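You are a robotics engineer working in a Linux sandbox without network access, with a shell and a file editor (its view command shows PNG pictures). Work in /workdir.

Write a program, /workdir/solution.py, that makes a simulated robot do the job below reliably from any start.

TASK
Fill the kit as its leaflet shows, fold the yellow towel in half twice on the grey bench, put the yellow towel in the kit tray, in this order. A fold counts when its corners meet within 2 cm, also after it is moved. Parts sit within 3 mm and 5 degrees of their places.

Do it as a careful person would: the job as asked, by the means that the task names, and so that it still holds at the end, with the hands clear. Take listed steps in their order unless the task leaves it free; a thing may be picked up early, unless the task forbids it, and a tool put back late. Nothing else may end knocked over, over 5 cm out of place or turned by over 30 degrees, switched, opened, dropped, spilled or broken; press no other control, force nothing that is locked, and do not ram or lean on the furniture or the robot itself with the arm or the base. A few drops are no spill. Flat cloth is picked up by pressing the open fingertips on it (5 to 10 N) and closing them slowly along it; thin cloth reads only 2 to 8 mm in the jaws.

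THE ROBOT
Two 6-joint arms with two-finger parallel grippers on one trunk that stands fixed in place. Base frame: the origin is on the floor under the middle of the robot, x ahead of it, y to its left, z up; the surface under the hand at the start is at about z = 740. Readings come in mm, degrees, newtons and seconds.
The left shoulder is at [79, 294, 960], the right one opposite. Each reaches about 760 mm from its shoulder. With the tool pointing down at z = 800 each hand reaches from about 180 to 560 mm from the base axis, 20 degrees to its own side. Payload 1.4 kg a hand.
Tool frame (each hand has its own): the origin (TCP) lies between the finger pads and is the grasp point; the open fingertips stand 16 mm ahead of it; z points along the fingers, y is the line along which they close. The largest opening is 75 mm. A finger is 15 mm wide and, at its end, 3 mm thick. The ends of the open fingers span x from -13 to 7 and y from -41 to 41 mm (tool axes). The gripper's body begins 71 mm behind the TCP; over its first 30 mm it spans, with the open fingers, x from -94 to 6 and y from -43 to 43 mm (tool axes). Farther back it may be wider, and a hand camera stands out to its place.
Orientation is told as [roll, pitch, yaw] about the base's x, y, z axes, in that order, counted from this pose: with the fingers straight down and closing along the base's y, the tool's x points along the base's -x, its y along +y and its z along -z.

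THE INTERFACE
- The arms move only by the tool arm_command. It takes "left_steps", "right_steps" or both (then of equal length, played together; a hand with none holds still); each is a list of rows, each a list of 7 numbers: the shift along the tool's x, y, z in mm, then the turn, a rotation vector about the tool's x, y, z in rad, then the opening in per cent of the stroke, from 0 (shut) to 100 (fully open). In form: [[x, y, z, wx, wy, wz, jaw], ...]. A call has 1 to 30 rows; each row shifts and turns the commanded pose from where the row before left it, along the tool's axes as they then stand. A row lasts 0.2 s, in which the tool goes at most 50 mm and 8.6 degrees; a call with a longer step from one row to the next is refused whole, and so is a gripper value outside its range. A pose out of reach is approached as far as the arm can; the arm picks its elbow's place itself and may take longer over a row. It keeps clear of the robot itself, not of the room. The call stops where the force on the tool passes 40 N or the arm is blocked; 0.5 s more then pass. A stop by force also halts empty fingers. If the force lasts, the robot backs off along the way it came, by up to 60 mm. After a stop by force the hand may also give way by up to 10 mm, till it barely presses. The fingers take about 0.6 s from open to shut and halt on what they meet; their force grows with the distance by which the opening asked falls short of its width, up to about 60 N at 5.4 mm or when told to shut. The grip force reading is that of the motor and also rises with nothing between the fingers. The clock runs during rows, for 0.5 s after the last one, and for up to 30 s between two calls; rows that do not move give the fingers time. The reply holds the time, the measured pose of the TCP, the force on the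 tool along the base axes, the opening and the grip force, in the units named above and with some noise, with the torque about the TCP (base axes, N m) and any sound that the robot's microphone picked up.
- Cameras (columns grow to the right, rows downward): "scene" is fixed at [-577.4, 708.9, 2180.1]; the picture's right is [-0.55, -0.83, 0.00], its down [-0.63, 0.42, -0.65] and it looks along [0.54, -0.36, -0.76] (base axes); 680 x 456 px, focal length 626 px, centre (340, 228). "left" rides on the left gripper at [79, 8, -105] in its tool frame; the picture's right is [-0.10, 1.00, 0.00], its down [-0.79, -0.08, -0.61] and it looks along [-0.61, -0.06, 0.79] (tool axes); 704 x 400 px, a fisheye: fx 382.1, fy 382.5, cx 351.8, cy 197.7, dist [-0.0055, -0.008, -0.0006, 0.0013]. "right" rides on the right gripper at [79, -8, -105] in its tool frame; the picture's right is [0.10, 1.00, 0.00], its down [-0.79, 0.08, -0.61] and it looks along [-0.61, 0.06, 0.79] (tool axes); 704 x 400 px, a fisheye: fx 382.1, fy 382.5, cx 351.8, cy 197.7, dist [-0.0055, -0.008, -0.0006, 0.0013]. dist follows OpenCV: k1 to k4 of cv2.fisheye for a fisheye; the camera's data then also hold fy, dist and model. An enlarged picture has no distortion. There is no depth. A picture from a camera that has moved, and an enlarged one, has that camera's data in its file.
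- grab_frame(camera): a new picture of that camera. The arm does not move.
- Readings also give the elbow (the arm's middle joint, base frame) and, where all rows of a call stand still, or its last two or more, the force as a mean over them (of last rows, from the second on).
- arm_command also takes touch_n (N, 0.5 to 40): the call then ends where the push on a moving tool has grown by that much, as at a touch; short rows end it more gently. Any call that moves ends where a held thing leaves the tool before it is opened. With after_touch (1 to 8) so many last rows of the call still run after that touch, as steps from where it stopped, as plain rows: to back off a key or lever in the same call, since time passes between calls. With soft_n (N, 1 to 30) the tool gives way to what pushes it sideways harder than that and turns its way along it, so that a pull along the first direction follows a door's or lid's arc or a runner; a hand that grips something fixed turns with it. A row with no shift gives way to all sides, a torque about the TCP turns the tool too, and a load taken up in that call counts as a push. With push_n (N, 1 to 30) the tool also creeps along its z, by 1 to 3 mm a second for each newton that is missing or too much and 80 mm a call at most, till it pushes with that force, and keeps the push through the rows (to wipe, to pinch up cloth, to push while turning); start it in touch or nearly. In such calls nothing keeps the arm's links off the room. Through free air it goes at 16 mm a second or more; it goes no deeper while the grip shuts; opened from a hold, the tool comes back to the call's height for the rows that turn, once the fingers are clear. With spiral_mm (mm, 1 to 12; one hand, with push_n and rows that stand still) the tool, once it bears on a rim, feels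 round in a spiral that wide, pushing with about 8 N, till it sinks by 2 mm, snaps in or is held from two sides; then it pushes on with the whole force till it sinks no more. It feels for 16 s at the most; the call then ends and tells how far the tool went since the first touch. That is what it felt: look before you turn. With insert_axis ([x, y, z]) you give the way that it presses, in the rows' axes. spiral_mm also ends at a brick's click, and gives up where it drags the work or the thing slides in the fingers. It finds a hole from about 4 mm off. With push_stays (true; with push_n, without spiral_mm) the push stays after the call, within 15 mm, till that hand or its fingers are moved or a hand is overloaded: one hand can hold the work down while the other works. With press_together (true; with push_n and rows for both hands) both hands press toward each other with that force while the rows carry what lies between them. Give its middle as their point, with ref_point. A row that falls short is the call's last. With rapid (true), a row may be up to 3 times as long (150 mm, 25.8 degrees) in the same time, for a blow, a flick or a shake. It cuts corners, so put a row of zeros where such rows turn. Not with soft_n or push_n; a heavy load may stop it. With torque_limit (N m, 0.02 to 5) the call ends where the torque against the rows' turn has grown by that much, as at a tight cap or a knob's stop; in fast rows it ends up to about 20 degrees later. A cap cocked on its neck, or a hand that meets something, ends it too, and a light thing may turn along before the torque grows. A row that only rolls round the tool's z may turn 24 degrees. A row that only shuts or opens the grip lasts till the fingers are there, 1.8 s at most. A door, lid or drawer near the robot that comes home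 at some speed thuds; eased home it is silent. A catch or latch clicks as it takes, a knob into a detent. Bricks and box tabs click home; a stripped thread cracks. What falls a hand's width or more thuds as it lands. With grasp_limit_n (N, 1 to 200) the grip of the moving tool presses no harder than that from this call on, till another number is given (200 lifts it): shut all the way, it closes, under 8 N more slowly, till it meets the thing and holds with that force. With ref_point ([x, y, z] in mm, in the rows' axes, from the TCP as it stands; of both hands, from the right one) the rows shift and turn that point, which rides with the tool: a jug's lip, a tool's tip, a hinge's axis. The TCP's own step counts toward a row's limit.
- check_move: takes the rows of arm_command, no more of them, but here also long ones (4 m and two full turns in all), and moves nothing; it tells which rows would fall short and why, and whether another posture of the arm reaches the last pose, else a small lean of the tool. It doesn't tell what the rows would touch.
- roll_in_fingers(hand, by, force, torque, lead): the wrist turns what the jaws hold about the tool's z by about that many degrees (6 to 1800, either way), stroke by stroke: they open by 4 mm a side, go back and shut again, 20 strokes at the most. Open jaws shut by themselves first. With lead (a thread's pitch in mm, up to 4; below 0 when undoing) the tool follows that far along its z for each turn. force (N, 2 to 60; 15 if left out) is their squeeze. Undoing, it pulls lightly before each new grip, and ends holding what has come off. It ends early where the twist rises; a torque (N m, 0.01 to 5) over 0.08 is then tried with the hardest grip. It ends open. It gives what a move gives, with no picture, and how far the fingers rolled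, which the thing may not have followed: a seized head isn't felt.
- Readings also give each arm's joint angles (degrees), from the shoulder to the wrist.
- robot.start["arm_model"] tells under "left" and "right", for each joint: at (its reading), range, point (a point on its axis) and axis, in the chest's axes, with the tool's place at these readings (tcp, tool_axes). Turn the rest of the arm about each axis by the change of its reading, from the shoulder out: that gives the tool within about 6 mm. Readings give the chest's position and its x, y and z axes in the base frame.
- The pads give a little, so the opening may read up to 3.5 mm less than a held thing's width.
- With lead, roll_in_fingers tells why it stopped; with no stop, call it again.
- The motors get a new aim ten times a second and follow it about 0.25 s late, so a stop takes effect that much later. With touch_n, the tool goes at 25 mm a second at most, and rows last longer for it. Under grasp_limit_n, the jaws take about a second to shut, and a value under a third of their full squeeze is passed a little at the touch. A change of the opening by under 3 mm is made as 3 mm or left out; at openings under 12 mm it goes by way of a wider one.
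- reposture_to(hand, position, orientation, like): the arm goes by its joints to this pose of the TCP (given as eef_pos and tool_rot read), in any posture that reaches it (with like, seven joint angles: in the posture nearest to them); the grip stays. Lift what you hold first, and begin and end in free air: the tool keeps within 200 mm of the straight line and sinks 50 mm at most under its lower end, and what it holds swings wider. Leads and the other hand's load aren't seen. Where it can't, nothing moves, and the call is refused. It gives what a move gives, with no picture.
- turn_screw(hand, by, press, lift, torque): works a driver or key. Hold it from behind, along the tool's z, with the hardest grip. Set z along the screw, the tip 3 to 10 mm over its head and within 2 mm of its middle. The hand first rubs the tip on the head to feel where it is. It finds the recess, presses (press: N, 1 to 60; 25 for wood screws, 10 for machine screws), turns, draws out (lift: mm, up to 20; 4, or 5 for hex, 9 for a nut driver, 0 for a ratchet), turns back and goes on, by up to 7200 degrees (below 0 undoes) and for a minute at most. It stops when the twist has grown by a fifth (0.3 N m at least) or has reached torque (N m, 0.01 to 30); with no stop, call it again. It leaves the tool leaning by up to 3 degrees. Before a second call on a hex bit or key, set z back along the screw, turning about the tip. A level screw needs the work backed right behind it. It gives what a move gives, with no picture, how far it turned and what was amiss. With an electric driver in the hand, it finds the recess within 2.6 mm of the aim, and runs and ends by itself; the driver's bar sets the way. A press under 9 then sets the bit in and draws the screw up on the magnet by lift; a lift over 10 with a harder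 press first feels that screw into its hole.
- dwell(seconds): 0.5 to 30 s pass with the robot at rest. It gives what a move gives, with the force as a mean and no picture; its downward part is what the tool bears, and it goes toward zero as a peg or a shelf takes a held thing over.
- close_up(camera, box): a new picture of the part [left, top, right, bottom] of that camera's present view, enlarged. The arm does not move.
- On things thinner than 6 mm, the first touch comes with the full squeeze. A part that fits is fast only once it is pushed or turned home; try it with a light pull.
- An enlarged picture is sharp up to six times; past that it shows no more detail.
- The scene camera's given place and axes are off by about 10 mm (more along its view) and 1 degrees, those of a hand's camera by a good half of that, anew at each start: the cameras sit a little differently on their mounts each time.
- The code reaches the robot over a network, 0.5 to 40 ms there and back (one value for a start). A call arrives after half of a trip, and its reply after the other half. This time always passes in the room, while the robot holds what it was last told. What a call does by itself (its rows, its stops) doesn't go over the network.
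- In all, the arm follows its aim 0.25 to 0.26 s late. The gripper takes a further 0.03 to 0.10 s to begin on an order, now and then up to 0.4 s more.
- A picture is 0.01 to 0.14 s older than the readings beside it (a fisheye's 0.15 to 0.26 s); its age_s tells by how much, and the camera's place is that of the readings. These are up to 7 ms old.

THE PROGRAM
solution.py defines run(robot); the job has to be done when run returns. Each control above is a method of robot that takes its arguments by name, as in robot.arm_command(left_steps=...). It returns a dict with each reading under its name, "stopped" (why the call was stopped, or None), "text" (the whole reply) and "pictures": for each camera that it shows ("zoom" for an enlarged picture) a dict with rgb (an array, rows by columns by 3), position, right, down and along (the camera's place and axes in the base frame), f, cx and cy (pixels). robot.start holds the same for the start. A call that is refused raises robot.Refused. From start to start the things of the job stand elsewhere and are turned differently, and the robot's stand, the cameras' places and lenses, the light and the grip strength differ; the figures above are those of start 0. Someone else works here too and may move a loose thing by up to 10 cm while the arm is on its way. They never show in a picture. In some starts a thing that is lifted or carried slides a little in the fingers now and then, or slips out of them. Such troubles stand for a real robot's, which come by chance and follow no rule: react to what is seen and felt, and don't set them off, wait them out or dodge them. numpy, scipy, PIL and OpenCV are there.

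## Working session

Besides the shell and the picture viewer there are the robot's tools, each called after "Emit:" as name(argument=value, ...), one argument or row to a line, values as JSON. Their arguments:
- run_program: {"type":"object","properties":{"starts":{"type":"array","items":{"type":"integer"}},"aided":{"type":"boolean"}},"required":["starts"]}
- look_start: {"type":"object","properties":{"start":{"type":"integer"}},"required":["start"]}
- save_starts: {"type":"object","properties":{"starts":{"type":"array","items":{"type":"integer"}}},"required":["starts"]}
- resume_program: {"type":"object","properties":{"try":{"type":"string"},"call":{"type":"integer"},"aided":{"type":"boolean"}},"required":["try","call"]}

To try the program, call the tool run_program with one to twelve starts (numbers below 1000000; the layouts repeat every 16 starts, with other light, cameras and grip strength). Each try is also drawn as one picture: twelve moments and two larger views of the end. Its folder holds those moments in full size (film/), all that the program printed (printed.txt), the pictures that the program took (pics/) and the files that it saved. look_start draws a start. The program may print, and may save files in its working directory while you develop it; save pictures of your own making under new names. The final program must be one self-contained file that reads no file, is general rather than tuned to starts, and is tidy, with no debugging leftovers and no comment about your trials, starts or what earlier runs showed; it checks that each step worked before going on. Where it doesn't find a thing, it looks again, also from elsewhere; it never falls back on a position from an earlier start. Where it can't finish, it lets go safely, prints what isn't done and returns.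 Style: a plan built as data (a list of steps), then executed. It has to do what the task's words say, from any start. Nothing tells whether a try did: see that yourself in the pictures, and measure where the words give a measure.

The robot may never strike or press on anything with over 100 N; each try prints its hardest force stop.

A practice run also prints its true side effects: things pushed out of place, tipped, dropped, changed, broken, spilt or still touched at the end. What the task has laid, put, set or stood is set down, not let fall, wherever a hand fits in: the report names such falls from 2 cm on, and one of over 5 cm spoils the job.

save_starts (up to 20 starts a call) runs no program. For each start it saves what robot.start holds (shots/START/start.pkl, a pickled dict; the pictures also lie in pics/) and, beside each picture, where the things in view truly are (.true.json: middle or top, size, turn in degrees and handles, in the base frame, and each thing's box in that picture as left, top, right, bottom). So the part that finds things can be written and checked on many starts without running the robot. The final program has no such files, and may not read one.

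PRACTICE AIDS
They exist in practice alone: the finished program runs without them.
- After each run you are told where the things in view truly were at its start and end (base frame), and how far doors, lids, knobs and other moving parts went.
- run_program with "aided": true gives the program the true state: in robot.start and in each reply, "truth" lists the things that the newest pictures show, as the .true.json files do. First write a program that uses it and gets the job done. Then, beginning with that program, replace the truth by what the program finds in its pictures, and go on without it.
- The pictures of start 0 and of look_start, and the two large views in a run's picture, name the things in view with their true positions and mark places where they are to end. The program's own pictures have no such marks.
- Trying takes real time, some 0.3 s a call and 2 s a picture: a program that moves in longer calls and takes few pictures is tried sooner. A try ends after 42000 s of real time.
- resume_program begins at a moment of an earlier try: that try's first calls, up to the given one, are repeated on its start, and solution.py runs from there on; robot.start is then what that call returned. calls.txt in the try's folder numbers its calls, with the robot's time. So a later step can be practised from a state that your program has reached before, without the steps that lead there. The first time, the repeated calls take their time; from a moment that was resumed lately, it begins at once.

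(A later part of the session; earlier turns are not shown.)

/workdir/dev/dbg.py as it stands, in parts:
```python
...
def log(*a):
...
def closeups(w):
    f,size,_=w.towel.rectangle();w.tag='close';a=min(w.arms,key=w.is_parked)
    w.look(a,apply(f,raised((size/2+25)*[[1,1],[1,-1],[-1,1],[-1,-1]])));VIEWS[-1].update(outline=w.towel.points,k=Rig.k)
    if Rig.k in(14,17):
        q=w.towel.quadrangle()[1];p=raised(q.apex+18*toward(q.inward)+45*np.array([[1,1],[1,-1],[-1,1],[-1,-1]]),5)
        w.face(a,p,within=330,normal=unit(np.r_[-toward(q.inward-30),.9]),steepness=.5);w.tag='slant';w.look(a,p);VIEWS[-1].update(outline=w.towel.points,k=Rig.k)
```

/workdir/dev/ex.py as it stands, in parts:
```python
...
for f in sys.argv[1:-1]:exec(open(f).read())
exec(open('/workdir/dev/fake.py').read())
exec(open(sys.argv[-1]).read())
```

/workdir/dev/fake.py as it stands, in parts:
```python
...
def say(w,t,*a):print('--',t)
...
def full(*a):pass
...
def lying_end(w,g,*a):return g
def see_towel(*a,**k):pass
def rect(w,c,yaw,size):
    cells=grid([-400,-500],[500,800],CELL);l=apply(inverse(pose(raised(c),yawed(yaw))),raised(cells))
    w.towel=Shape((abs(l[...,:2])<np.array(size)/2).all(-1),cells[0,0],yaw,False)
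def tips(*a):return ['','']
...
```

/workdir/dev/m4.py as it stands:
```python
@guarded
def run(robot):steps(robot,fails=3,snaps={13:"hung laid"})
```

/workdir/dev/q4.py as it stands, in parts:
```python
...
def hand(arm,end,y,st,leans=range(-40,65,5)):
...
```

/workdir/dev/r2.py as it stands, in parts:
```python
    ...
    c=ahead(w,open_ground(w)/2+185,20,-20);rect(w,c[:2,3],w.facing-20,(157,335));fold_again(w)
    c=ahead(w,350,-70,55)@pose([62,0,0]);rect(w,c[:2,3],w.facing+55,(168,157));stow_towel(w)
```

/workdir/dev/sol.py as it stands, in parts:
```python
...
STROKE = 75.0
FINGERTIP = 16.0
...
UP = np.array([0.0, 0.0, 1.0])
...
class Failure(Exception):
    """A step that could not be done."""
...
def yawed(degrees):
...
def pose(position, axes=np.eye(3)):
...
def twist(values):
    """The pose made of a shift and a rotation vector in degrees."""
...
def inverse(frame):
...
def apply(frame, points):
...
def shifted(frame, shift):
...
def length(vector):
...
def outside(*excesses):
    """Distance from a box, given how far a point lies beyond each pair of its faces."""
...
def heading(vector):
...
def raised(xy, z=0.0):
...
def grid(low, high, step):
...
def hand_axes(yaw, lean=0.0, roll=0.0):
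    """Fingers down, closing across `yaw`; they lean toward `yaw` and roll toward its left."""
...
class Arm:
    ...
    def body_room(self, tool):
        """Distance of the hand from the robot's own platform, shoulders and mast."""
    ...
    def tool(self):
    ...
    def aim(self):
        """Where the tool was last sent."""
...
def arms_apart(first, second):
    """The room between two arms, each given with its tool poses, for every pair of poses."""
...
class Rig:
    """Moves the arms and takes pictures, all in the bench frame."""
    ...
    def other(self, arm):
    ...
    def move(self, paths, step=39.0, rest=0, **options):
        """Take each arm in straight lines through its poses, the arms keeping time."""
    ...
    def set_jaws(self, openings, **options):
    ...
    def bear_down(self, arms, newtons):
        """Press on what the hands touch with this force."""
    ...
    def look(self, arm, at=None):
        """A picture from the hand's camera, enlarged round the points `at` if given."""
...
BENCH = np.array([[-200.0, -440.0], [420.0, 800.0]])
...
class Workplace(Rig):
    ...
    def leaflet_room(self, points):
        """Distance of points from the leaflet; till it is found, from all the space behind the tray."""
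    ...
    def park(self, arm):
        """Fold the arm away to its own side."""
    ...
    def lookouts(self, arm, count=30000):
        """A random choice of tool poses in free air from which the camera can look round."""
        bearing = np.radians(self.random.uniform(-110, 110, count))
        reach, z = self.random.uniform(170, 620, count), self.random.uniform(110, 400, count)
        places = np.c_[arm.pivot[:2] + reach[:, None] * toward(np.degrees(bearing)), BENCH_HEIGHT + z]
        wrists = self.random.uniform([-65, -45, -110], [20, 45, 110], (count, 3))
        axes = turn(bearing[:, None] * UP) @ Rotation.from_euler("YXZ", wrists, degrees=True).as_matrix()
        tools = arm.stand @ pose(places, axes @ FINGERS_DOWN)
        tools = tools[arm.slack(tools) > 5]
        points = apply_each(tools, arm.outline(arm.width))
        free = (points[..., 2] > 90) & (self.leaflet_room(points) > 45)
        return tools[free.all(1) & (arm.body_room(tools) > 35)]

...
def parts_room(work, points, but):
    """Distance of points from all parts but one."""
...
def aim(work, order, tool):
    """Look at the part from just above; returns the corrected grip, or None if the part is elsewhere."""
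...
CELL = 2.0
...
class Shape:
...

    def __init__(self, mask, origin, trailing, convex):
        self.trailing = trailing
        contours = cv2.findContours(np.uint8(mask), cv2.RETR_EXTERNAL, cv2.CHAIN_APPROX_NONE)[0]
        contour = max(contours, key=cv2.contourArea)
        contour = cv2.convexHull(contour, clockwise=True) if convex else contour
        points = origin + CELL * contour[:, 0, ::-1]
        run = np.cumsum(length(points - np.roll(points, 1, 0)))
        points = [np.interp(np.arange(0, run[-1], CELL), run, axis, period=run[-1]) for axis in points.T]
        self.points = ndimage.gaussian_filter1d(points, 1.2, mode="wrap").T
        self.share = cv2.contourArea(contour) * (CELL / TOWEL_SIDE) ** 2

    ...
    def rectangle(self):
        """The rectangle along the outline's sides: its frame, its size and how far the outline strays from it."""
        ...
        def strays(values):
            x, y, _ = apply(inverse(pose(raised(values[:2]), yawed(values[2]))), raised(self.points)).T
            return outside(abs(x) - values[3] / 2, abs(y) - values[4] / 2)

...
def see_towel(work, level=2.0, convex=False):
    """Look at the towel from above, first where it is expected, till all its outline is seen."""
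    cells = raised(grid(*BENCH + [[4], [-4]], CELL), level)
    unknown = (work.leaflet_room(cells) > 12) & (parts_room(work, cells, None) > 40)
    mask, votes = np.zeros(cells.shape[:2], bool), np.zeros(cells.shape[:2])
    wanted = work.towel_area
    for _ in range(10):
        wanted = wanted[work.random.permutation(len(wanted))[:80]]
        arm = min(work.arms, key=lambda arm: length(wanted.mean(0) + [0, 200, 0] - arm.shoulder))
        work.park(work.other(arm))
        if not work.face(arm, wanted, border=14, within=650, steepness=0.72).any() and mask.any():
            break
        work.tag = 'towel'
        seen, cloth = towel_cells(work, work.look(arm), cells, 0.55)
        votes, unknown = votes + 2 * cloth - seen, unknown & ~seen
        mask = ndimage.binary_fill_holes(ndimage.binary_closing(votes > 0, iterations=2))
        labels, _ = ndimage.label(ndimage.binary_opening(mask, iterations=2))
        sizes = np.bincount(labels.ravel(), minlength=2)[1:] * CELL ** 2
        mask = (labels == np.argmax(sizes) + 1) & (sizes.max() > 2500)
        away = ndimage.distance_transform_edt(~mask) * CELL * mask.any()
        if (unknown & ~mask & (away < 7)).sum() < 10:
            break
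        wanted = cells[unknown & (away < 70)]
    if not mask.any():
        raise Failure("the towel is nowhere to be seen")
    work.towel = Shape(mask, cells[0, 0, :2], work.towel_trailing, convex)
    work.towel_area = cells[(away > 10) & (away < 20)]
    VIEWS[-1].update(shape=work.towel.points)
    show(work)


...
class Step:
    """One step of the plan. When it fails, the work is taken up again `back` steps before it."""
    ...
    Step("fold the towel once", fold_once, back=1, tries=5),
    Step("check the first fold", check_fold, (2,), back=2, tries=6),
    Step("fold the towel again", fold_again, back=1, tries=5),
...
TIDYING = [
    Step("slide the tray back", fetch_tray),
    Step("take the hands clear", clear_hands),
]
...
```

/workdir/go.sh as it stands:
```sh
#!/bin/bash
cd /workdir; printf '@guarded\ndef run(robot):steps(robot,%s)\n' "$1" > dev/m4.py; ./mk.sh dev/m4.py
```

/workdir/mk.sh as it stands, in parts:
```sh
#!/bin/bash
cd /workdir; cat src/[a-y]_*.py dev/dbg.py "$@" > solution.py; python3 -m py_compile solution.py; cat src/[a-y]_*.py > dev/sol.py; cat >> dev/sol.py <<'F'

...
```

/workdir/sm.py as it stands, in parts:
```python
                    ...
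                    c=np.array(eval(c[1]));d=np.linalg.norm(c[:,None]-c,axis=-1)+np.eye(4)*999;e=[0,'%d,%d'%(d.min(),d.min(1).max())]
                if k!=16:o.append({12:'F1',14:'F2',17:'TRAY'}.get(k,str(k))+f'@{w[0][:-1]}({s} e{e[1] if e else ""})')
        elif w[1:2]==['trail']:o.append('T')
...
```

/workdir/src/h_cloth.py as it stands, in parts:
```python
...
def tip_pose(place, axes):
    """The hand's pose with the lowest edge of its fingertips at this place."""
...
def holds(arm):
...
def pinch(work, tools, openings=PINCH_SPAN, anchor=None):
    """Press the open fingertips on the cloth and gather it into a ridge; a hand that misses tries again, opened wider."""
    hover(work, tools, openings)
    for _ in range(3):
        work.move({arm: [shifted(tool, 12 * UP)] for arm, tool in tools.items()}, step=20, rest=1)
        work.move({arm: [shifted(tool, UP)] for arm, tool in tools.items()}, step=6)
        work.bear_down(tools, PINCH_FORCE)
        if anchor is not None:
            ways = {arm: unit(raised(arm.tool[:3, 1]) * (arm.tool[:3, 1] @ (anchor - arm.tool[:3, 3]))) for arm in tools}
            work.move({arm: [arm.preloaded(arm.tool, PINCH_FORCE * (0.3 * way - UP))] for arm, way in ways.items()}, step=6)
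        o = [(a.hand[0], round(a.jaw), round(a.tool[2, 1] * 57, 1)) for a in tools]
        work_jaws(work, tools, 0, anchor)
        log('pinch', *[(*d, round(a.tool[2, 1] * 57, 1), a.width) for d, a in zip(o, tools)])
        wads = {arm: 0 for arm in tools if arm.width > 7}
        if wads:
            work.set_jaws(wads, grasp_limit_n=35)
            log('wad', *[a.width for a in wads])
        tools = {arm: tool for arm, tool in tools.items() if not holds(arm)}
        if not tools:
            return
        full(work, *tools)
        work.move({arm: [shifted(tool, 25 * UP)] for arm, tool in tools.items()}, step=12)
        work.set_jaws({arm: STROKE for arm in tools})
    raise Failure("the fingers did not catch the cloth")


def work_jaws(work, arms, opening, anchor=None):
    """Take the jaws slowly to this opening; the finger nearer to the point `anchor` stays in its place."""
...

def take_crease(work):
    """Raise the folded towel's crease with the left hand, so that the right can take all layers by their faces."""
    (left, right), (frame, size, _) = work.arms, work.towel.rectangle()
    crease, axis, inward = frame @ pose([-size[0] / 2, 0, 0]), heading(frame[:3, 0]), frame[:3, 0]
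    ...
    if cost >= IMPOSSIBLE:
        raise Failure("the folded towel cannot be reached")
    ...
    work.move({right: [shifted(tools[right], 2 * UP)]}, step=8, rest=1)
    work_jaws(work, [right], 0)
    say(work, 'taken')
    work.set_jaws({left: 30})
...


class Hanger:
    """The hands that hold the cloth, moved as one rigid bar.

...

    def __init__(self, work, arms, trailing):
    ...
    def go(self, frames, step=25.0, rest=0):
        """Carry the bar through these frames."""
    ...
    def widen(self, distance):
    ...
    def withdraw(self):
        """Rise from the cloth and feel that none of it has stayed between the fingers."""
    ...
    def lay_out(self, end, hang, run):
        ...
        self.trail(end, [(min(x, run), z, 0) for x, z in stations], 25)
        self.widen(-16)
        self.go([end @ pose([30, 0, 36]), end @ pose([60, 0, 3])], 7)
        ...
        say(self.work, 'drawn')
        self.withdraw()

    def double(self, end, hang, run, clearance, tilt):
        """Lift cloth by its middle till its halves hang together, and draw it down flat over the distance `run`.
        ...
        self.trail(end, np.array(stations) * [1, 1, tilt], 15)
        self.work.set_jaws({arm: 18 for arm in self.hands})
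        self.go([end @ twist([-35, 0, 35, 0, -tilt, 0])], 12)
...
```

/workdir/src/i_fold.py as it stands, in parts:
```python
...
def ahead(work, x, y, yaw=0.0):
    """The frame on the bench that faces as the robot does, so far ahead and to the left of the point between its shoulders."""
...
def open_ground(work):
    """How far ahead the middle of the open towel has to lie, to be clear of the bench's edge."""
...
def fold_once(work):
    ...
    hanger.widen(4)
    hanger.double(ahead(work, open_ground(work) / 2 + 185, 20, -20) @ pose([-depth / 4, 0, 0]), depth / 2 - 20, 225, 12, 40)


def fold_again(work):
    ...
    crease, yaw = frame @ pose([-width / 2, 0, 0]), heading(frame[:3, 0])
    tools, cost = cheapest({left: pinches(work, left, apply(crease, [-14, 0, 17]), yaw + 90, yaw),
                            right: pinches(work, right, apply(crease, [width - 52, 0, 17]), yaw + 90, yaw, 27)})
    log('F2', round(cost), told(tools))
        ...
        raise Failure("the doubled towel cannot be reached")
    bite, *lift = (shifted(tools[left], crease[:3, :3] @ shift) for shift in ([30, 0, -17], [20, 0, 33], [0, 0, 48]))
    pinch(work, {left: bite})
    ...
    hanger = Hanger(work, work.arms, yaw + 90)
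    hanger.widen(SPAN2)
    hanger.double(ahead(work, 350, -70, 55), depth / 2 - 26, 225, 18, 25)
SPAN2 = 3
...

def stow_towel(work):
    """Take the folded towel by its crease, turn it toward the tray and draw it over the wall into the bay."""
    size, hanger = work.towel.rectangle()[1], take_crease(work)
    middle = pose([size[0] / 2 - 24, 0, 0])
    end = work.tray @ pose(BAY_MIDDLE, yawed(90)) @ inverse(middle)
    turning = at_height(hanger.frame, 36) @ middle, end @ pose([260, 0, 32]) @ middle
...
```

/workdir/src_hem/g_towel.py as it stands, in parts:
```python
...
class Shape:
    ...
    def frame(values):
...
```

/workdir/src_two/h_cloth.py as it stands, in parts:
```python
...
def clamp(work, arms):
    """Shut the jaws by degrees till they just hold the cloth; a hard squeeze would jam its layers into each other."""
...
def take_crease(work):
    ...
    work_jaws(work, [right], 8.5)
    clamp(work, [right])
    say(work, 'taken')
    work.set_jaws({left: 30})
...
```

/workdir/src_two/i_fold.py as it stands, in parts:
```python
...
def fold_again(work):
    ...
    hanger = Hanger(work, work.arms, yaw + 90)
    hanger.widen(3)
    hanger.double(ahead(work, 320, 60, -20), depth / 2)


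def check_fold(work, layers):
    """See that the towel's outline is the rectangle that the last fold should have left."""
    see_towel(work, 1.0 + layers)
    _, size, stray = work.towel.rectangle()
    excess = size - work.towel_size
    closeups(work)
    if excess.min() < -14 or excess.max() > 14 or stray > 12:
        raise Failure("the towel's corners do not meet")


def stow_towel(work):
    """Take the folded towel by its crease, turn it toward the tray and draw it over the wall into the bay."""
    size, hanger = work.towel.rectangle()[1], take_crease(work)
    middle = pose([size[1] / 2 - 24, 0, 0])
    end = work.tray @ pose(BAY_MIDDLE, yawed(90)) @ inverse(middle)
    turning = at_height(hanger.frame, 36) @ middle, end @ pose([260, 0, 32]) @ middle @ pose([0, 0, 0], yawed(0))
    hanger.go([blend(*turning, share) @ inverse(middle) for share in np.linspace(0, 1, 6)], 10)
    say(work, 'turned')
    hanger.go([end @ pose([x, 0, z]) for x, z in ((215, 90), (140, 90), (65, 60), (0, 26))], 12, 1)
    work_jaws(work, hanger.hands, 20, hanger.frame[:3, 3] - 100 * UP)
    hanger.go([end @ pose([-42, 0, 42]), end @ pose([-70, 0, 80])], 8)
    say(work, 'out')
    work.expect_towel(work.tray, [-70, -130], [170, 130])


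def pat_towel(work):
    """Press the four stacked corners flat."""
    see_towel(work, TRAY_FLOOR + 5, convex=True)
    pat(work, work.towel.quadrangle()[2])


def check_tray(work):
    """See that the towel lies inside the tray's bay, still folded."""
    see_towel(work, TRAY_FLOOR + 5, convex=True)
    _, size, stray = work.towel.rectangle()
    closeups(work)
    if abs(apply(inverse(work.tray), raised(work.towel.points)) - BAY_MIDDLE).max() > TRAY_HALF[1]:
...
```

View /workdir/dev/v.png

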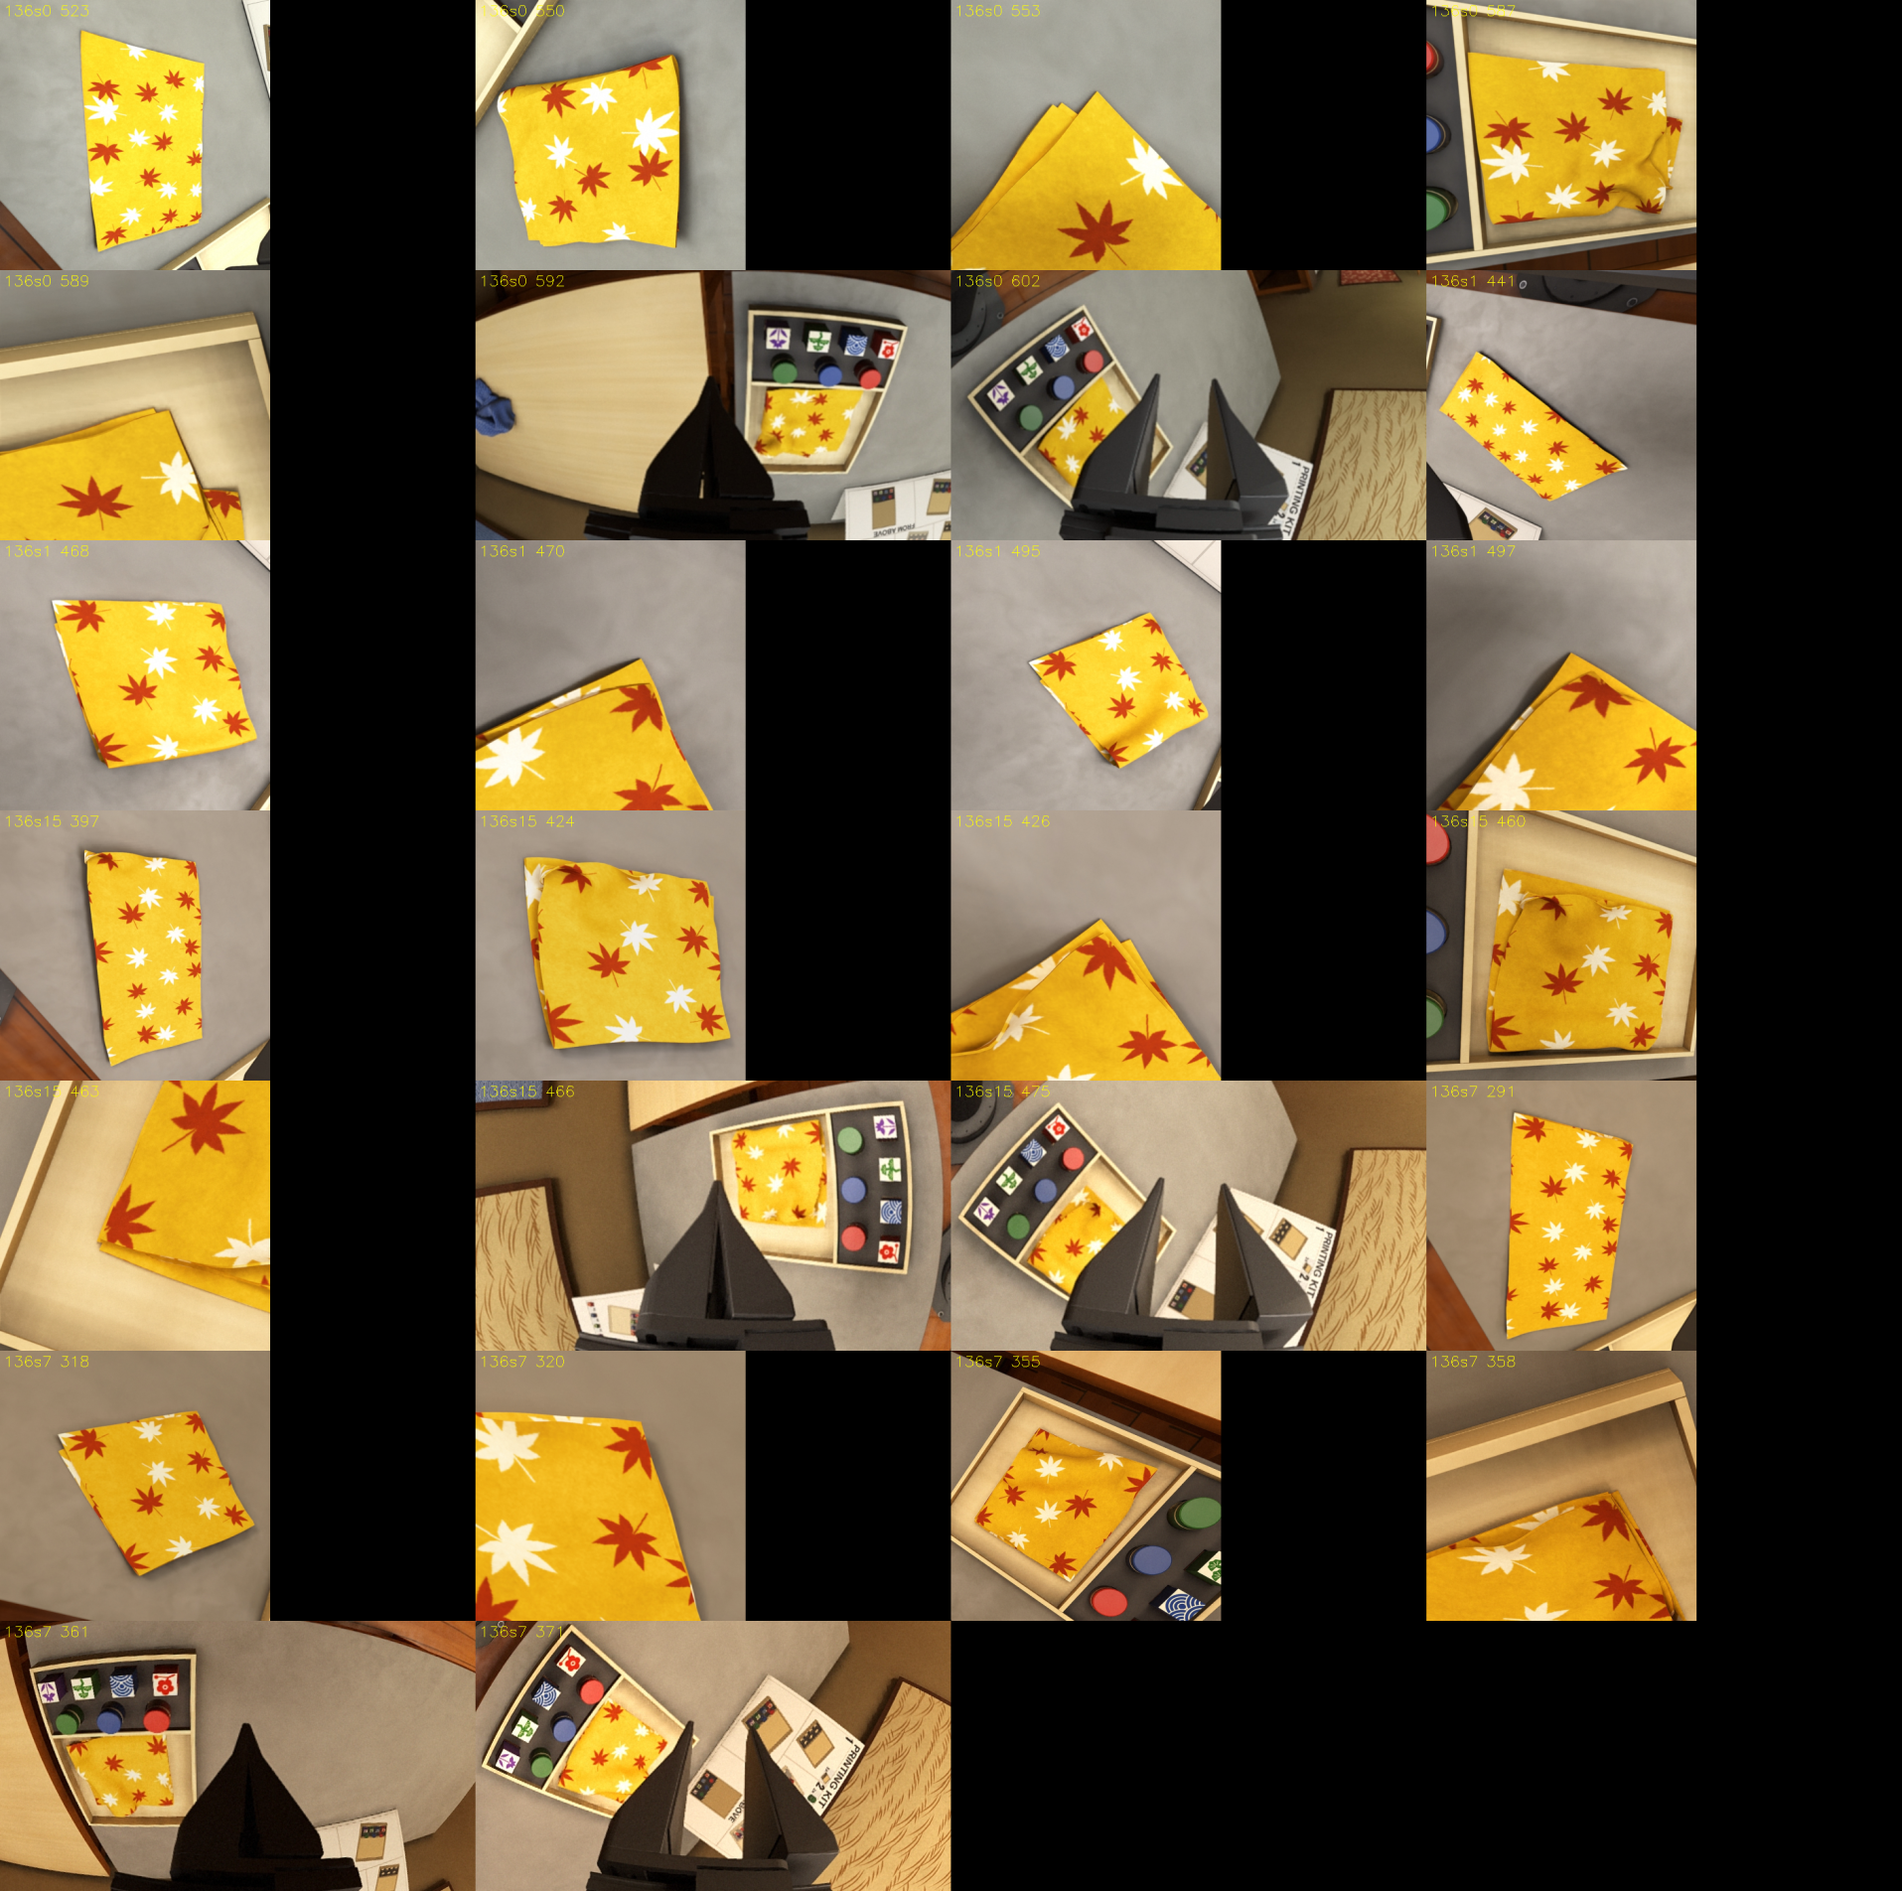

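```bash
cd /workdir && ./ed <<'EOF'
h=F('h')
h.sub('''        self.widen(-16)''','''        self.withdraw()

    def double''','''        self.go([end @ pose([x, 0, z]) for x, z in ((27, 36), (48, 10), (0, 8), (0, 3))], 7)
        say(self.work, 'drawn')
        self.work.bear_down(self.hands, 4)
        work_jaws(self.work, self.hands, STROKE, apply(end, [hang, 0, 0]))
        say(self.work, 'open')
        self.go([end @ pose(45 * UP)], 12)
''')
h.sub('''        o = [(a.hand[0]''','''        tools = {arm: tool for arm, tool in tools.items() if not holds''','''        clamp(work, tools, anchor)
''')
h.sub('''def take_crease''','''class Hanger''','''def clamp(work, arms, anchor=None):
    """Shut the jaws gently on the cloth, and harder where it resists."""
    work_jaws(work, arms, 0, anchor)
    log('pinch', *[(a.hand[0], a.width) for a in arms])
    wads = {arm: 0 for arm in arms if arm.width > 7}
    if wads:
        work.set_jaws(wads, grasp_limit_n=35)
        log('wad', *[a.width for a in wads])


''')
h.sub('''        self.work.set_jaws({arm: 18 for arm in self.hands})''','''

def pat''','')
i=F('i')
i.rep('''    hanger.double(ahead(work, open_ground(work) / 2 + 185, 20, -20) @ pose([-depth / 4, 0, 0]), depth / 2 - 20, 225, 12, 40)
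''','''    end = ahead(work, open_ground(work) / 2 + 185, 20, -20) @ pose([-depth / 4, 0, 0])
    hanger.double(end, depth / 2 - 20, 225, 12, 40)
    work.set_jaws({arm: 18 for arm in work.arms})
    hanger.go([end @ twist([-35, 0, 35, 0, -40, 0])], 12)
    hanger.withdraw()
''')
i.rep('[-14, 0, 17]','[-14, 0, 22]');i.rep('[width - 52, 0, 17]','[width - 60, 0, 22]')
i.rep('([30, 0, -17], [20, 0, 33], [0, 0, 48])','([30, 0, -22], [20, 0, 28], [0, 0, 43])')
i.rep('    work_jaws(work, [right], 0)\n','    clamp(work, [right])\n')
i.sub('''    hanger.widen(SPAN2)''','''def stow_towel''','''    hanger.widen(3)
    hanger.double(ahead(work, 350, -70, 55), depth / 2 - 30, 225, 14, 25)


def change_grip(work):
    """Let go of the folded towel; the right hand slides to the middle of its crease and stays there, open."""
    (left, right), bar = work.arms, pose(np.zeros(3), yawed(work.towel_trailing))
    along, tips = bar[:3, 1], apply(left.aim, FINGERTIP * UP)
    work.move({left: [tip_pose(tips + 4 * UP, hand_axes(work.towel_trailing - 90, 24))]}, step=8)
    work_jaws(work, [right], 32, right.tool[:3, 3] - 100 * UP)
    distance = (tips - right.aim[:3, 3]) @ along + 18 - work.towel_size[1] / 2
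    work.move({right: [shifted(right.aim, distance * along)]}, step=5, rest=1)
    say(work, 'slid')
    work.set_jaws({left: 30})
    work.move({left: [shifted(left.aim, x * along + z * UP) for x, z in ((25, 45), (60, 110))]}, step=12)
    work.set_jaws({left: 0})
    say(work, 'alone')
    full(work, right)


def check_fold(work):
    """See that the towel's outline is the rectangle that the first fold should have left."""
    see_towel(work, 3.0)
    _, size, stray = work.towel.rectangle()
    closeups(work)
    if abs(size - work.towel_size).max() > 14 or stray > 12:
        raise Failure("the towel's corners do not meet")


def check_stack(work):
    """See that the twice folded towel has straight and square edges where it lies free of the right hand."""
    tips = pose(raised(apply(work.right.tool, FINGERTIP * UP)), yawed(work.towel_trailing))
    see_towel(work, 5.0, beyond=tips @ pose([45, 0, 0]))
    _, size, stray = work.towel.rectangle()
    closeups(work)
    if abs(size - work.towel_size)[1] > 14 or stray > 12:
        raise Failure("the towel's corners do not meet")


''')
i.sub('''    size, hanger = work.towel.rectangle()[1]''','''    end = work.tray @ pose(BAY''','''    arm, (frame, size, _) = work.right, work.towel.rectangle()
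    clamp(work, [arm], arm.tool[:3, 3] - 100 * UP)
    full(work, arm)
    if not holds(arm):
        raise Failure("the fingers did not catch the folded towel")
    hanger = Hanger(work, [arm], heading(frame[:3, 0]))
    middle = pose(apply(inverse(hanger.frame) @ frame, [(size - work.towel_size)[0] / 2, 0, 0]))
    log('middle', middle[:2, 3])
''')
g=F('g')
g.rep('''    def __init__(self, mask, origin, trailing, convex):
        self.trailing = trailing
''','''    def __init__(self, mask, origin, trailing, convex, ignored):
        self.trailing = trailing
''')
g.rep('''        self.share = cv2''','''        self.free = ~ndimage.maximum_filter(ignored, 7)[tuple(np.int32((self.points - origin) / CELL).T)]
        self.share = cv2''')
g.rep('''raised(self.points)).T
            return outside(abs(x) - values[3] / 2,''','''raised(self.points[self.free])).T
            return outside((abs(x) if self.free.all() else x) - values[3] / 2,''')
g.sub('''def see_towel''','''    mask, votes =''','''def see_towel(work, level=2.0, convex=False, beyond=None):
    """Look at the towel from above, first where it is expected, till all its outline is seen.

    With the frame `beyond` the right hand stays where it is, and only the cloth ahead of that frame counts.
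    """
    cells = raised(grid(*BENCH + [[4], [-4]], CELL), level)
    ignored = np.zeros(cells.shape[:2], bool) if beyond is None else apply(inverse(beyond), cells)[..., 0] < 0
    unknown = (work.leaflet_room(cells) > 12) & (parts_room(work, cells, None) > 40) & ~ignored
''')
g.rep('''        arm = min(work.arms, key=lambda arm: length(wanted.mean(0) + [0, 200, 0] - arm.shoulder))
        work.park(work.other(arm))
''','''        arm = work.left
        if beyond is None:
            arm = min(work.arms, key=lambda arm: length(wanted.mean(0) + [0, 200, 0] - arm.shoulder))
            work.park(work.other(arm))
''')
g.rep('binary_closing(votes > 0, iterations=2))','binary_closing(votes > 0, iterations=2)) & ~ignored')
g.rep('work.towel_trailing, convex)','work.towel_trailing, convex, ignored)')
c=F('c')
c.rep('''        return tools[free.all(1) & (arm.body_room(tools) > 35)]''','''        tools, other = tools[free.all(1) & (arm.body_room(tools) > 35)], self.other(arm)
        return tools[arms_apart((arm, tools), (other, other.tool[None]))[:, 0] > 50]''')
j=F('j')
j.sub('''    Step("check the first fold"''',''']
TIDYING''','''    Step("check the first fold", check_fold, back=2, tries=6),
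    Step("fold the towel again", fold_again, back=1, tries=5),
    Step("let go of the folded towel", change_grip, back=4, tries=5),
    Step("check the second fold", check_stack, back=5, tries=6),
    Step("put the towel in the tray", stow_towel, back=6, tries=6),
    Step("pat the towel's corners flat", pat_towel),
    Step("check the towel in the tray", check_tray, back=8, tries=4),
''')
d=F('dev/dbg.py')
d.rep('if Rig.k in(14,17):','if Rig.k in(15,18):')
d.rep('a=min(w.arms,key=w.is_parked)','a=min(w.arms,key=w.is_parked)')
d.rep("VIEWS[-1].update(outline=w.towel.points,k=Rig.k)\n    if","VIEWS[-1].update(outline=w.towel.points,k=Rig.k);w.tag=''\n    if")
d.rep("w.tag='slant';w.look(a,p);","w.tag='slant';w.look(a,p);w.tag='';")
s=F('sm.py')
s.rep("k!=16:o.append({12:'F1',14:'F2',17:'TRAY'}","k!=17:o.append({12:'F1',15:'F2',18:'TRAY'}")
f=F('dev/fake.py')
f.rep('yaw,False)','yaw,False,cells[...,0]>9999)')
EOF
sed -i 's/along, tips = bar\[:3, 1\], apply(left.aim/along, end = bar[:3, 1], apply(left.aim/; s/tip_pose(tips + 4 \* UP/tip_pose(end + 4 * UP/; s/distance = (tips - right.aim/distance = (end - right.aim/; s/    tips = pose(raised(apply(work.right.tool/    hand = pose(raised(apply(work.right.tool/; s/beyond=tips @/beyond=hand @/' src/i_fold.py
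./go.sh 'fails=3' && sed -n '/def double/,/^def pat/p' src/h_cloth.py && cd dev && sed -i 's/    c=ahead(w,350,-70,55)@pose(\[62,0,0\])/    change_grip(w);c=ahead(w,350,-70,55)@pose([56,0,0])/' r2.py && python3 r2.py 10 | sed -n '/^ridge/,$p'
```

```text
    def double(self, end, hang, run, clearance, tilt):
        """Lift cloth by its middle till its halves hang together, and draw it down flat over the distance `run`.

        The ends brush the bench for a long way first, so that no corner is tucked under.
        """
        self.go([at_height(self.frame, z) for z in (60, hang + clearance + 12)], 15)
        stations = [(run, hang + clearance, 0), (run - 25, hang + clearance / 2 - 6, 0), (hang + 5, hang - 22, 0.1),
                    (0.75 * hang, 0.67 * hang, 0.3), (0.55 * hang, 0.42 * hang, 0.55), (42, 26, 0.9), (0, 9, 1)]
        self.trail(end, np.array(stations) * [1, 1, tilt], 15)


def pat(work, corner, sweep=False):
ridge 4 ['', ''] 
10 apart 26 | [-100  210  167] (-20, 18) sl 42 rm 10 | [  5 170 167] (-20, 0) sl 58 rm 10
14 apart 46 | [ 57 305 149] (-34, 18) sl 36 rm 10 | [148 241 148] (-34, 0) sl 10 rm 8
-- hung
23 apart 45 | [-73 121   6] (-34, 17) sl 39 rm 10 | [19 54 10] (-34, 0) sl 21 rm 4
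-- laid
2 apart 54 | [-71 120  18] (-35, 24) sl 65 rm 10 | [19 54 10] (-34, 0) sl 49 rm 9
9 apart 46 | [-71 120  18] (-35, 24) sl 71 rm 10 | [28 65 25] (-34, 0) sl 50 rm 10
12 apart 18 | [-71 120  18] (-35, 24) sl 71 rm 10 | [-18  94  24] (-34, 0) sl 41 rm 10
-- slid
2 apart 18 | [-71 120  18] (-35, 24) sl 71 rm 10 | [-18  94  24] (-34, 0) sl 41 rm 10
12 apart 29 | [-124  155  126] (-35, 24) sl 58 rm 10 | [-18  94  24] (-34, 0) sl 41 rm 10
2 apart 69 | [-124  155  126] (-35, 24) sl 58 rm 10 | [-18  94  24] (-34, 0) sl 41 rm 10
-- alone
9 apart 74 | [-124  155  126] (-35, 24) sl 58 rm 10 | [-26  84   6] (-34, 0) sl 39 rm 5
pinch ('r', 4)
middle [58.8  2.1]
22 apart 81 | [-124  155  126] (-35, 24) sl 58 rm 10 | [ 60 -39  35] (0, 0) sl 30 rm 10
-- turned
27 apart 195 | [-124  155  126] (-35, 24) sl 58 rm 10 | [  61 -299   33] (5, 7) sl 9 rm 7
6 apart 265 | [-124  155  126] (-35, 24) sl 58 rm 10 | [  60 -308   29] (5, 7) sl 11 rm 9
11 apart 258 | [-124  155  126] (-35, 24) sl 58 rm 10 | [  62 -367   87] (3, 6) sl 10 rm 8
-- out
```

```bash
cd /workdir && ./ed <<'EOF'
i=F('i')
i.rep('''    clamp(work, [arm], arm.tool''','''    work.park(work.left)
    clamp(work, [arm], arm.tool''')
EOF
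./go.sh 'fails=3'
```

```text
(no output)
```

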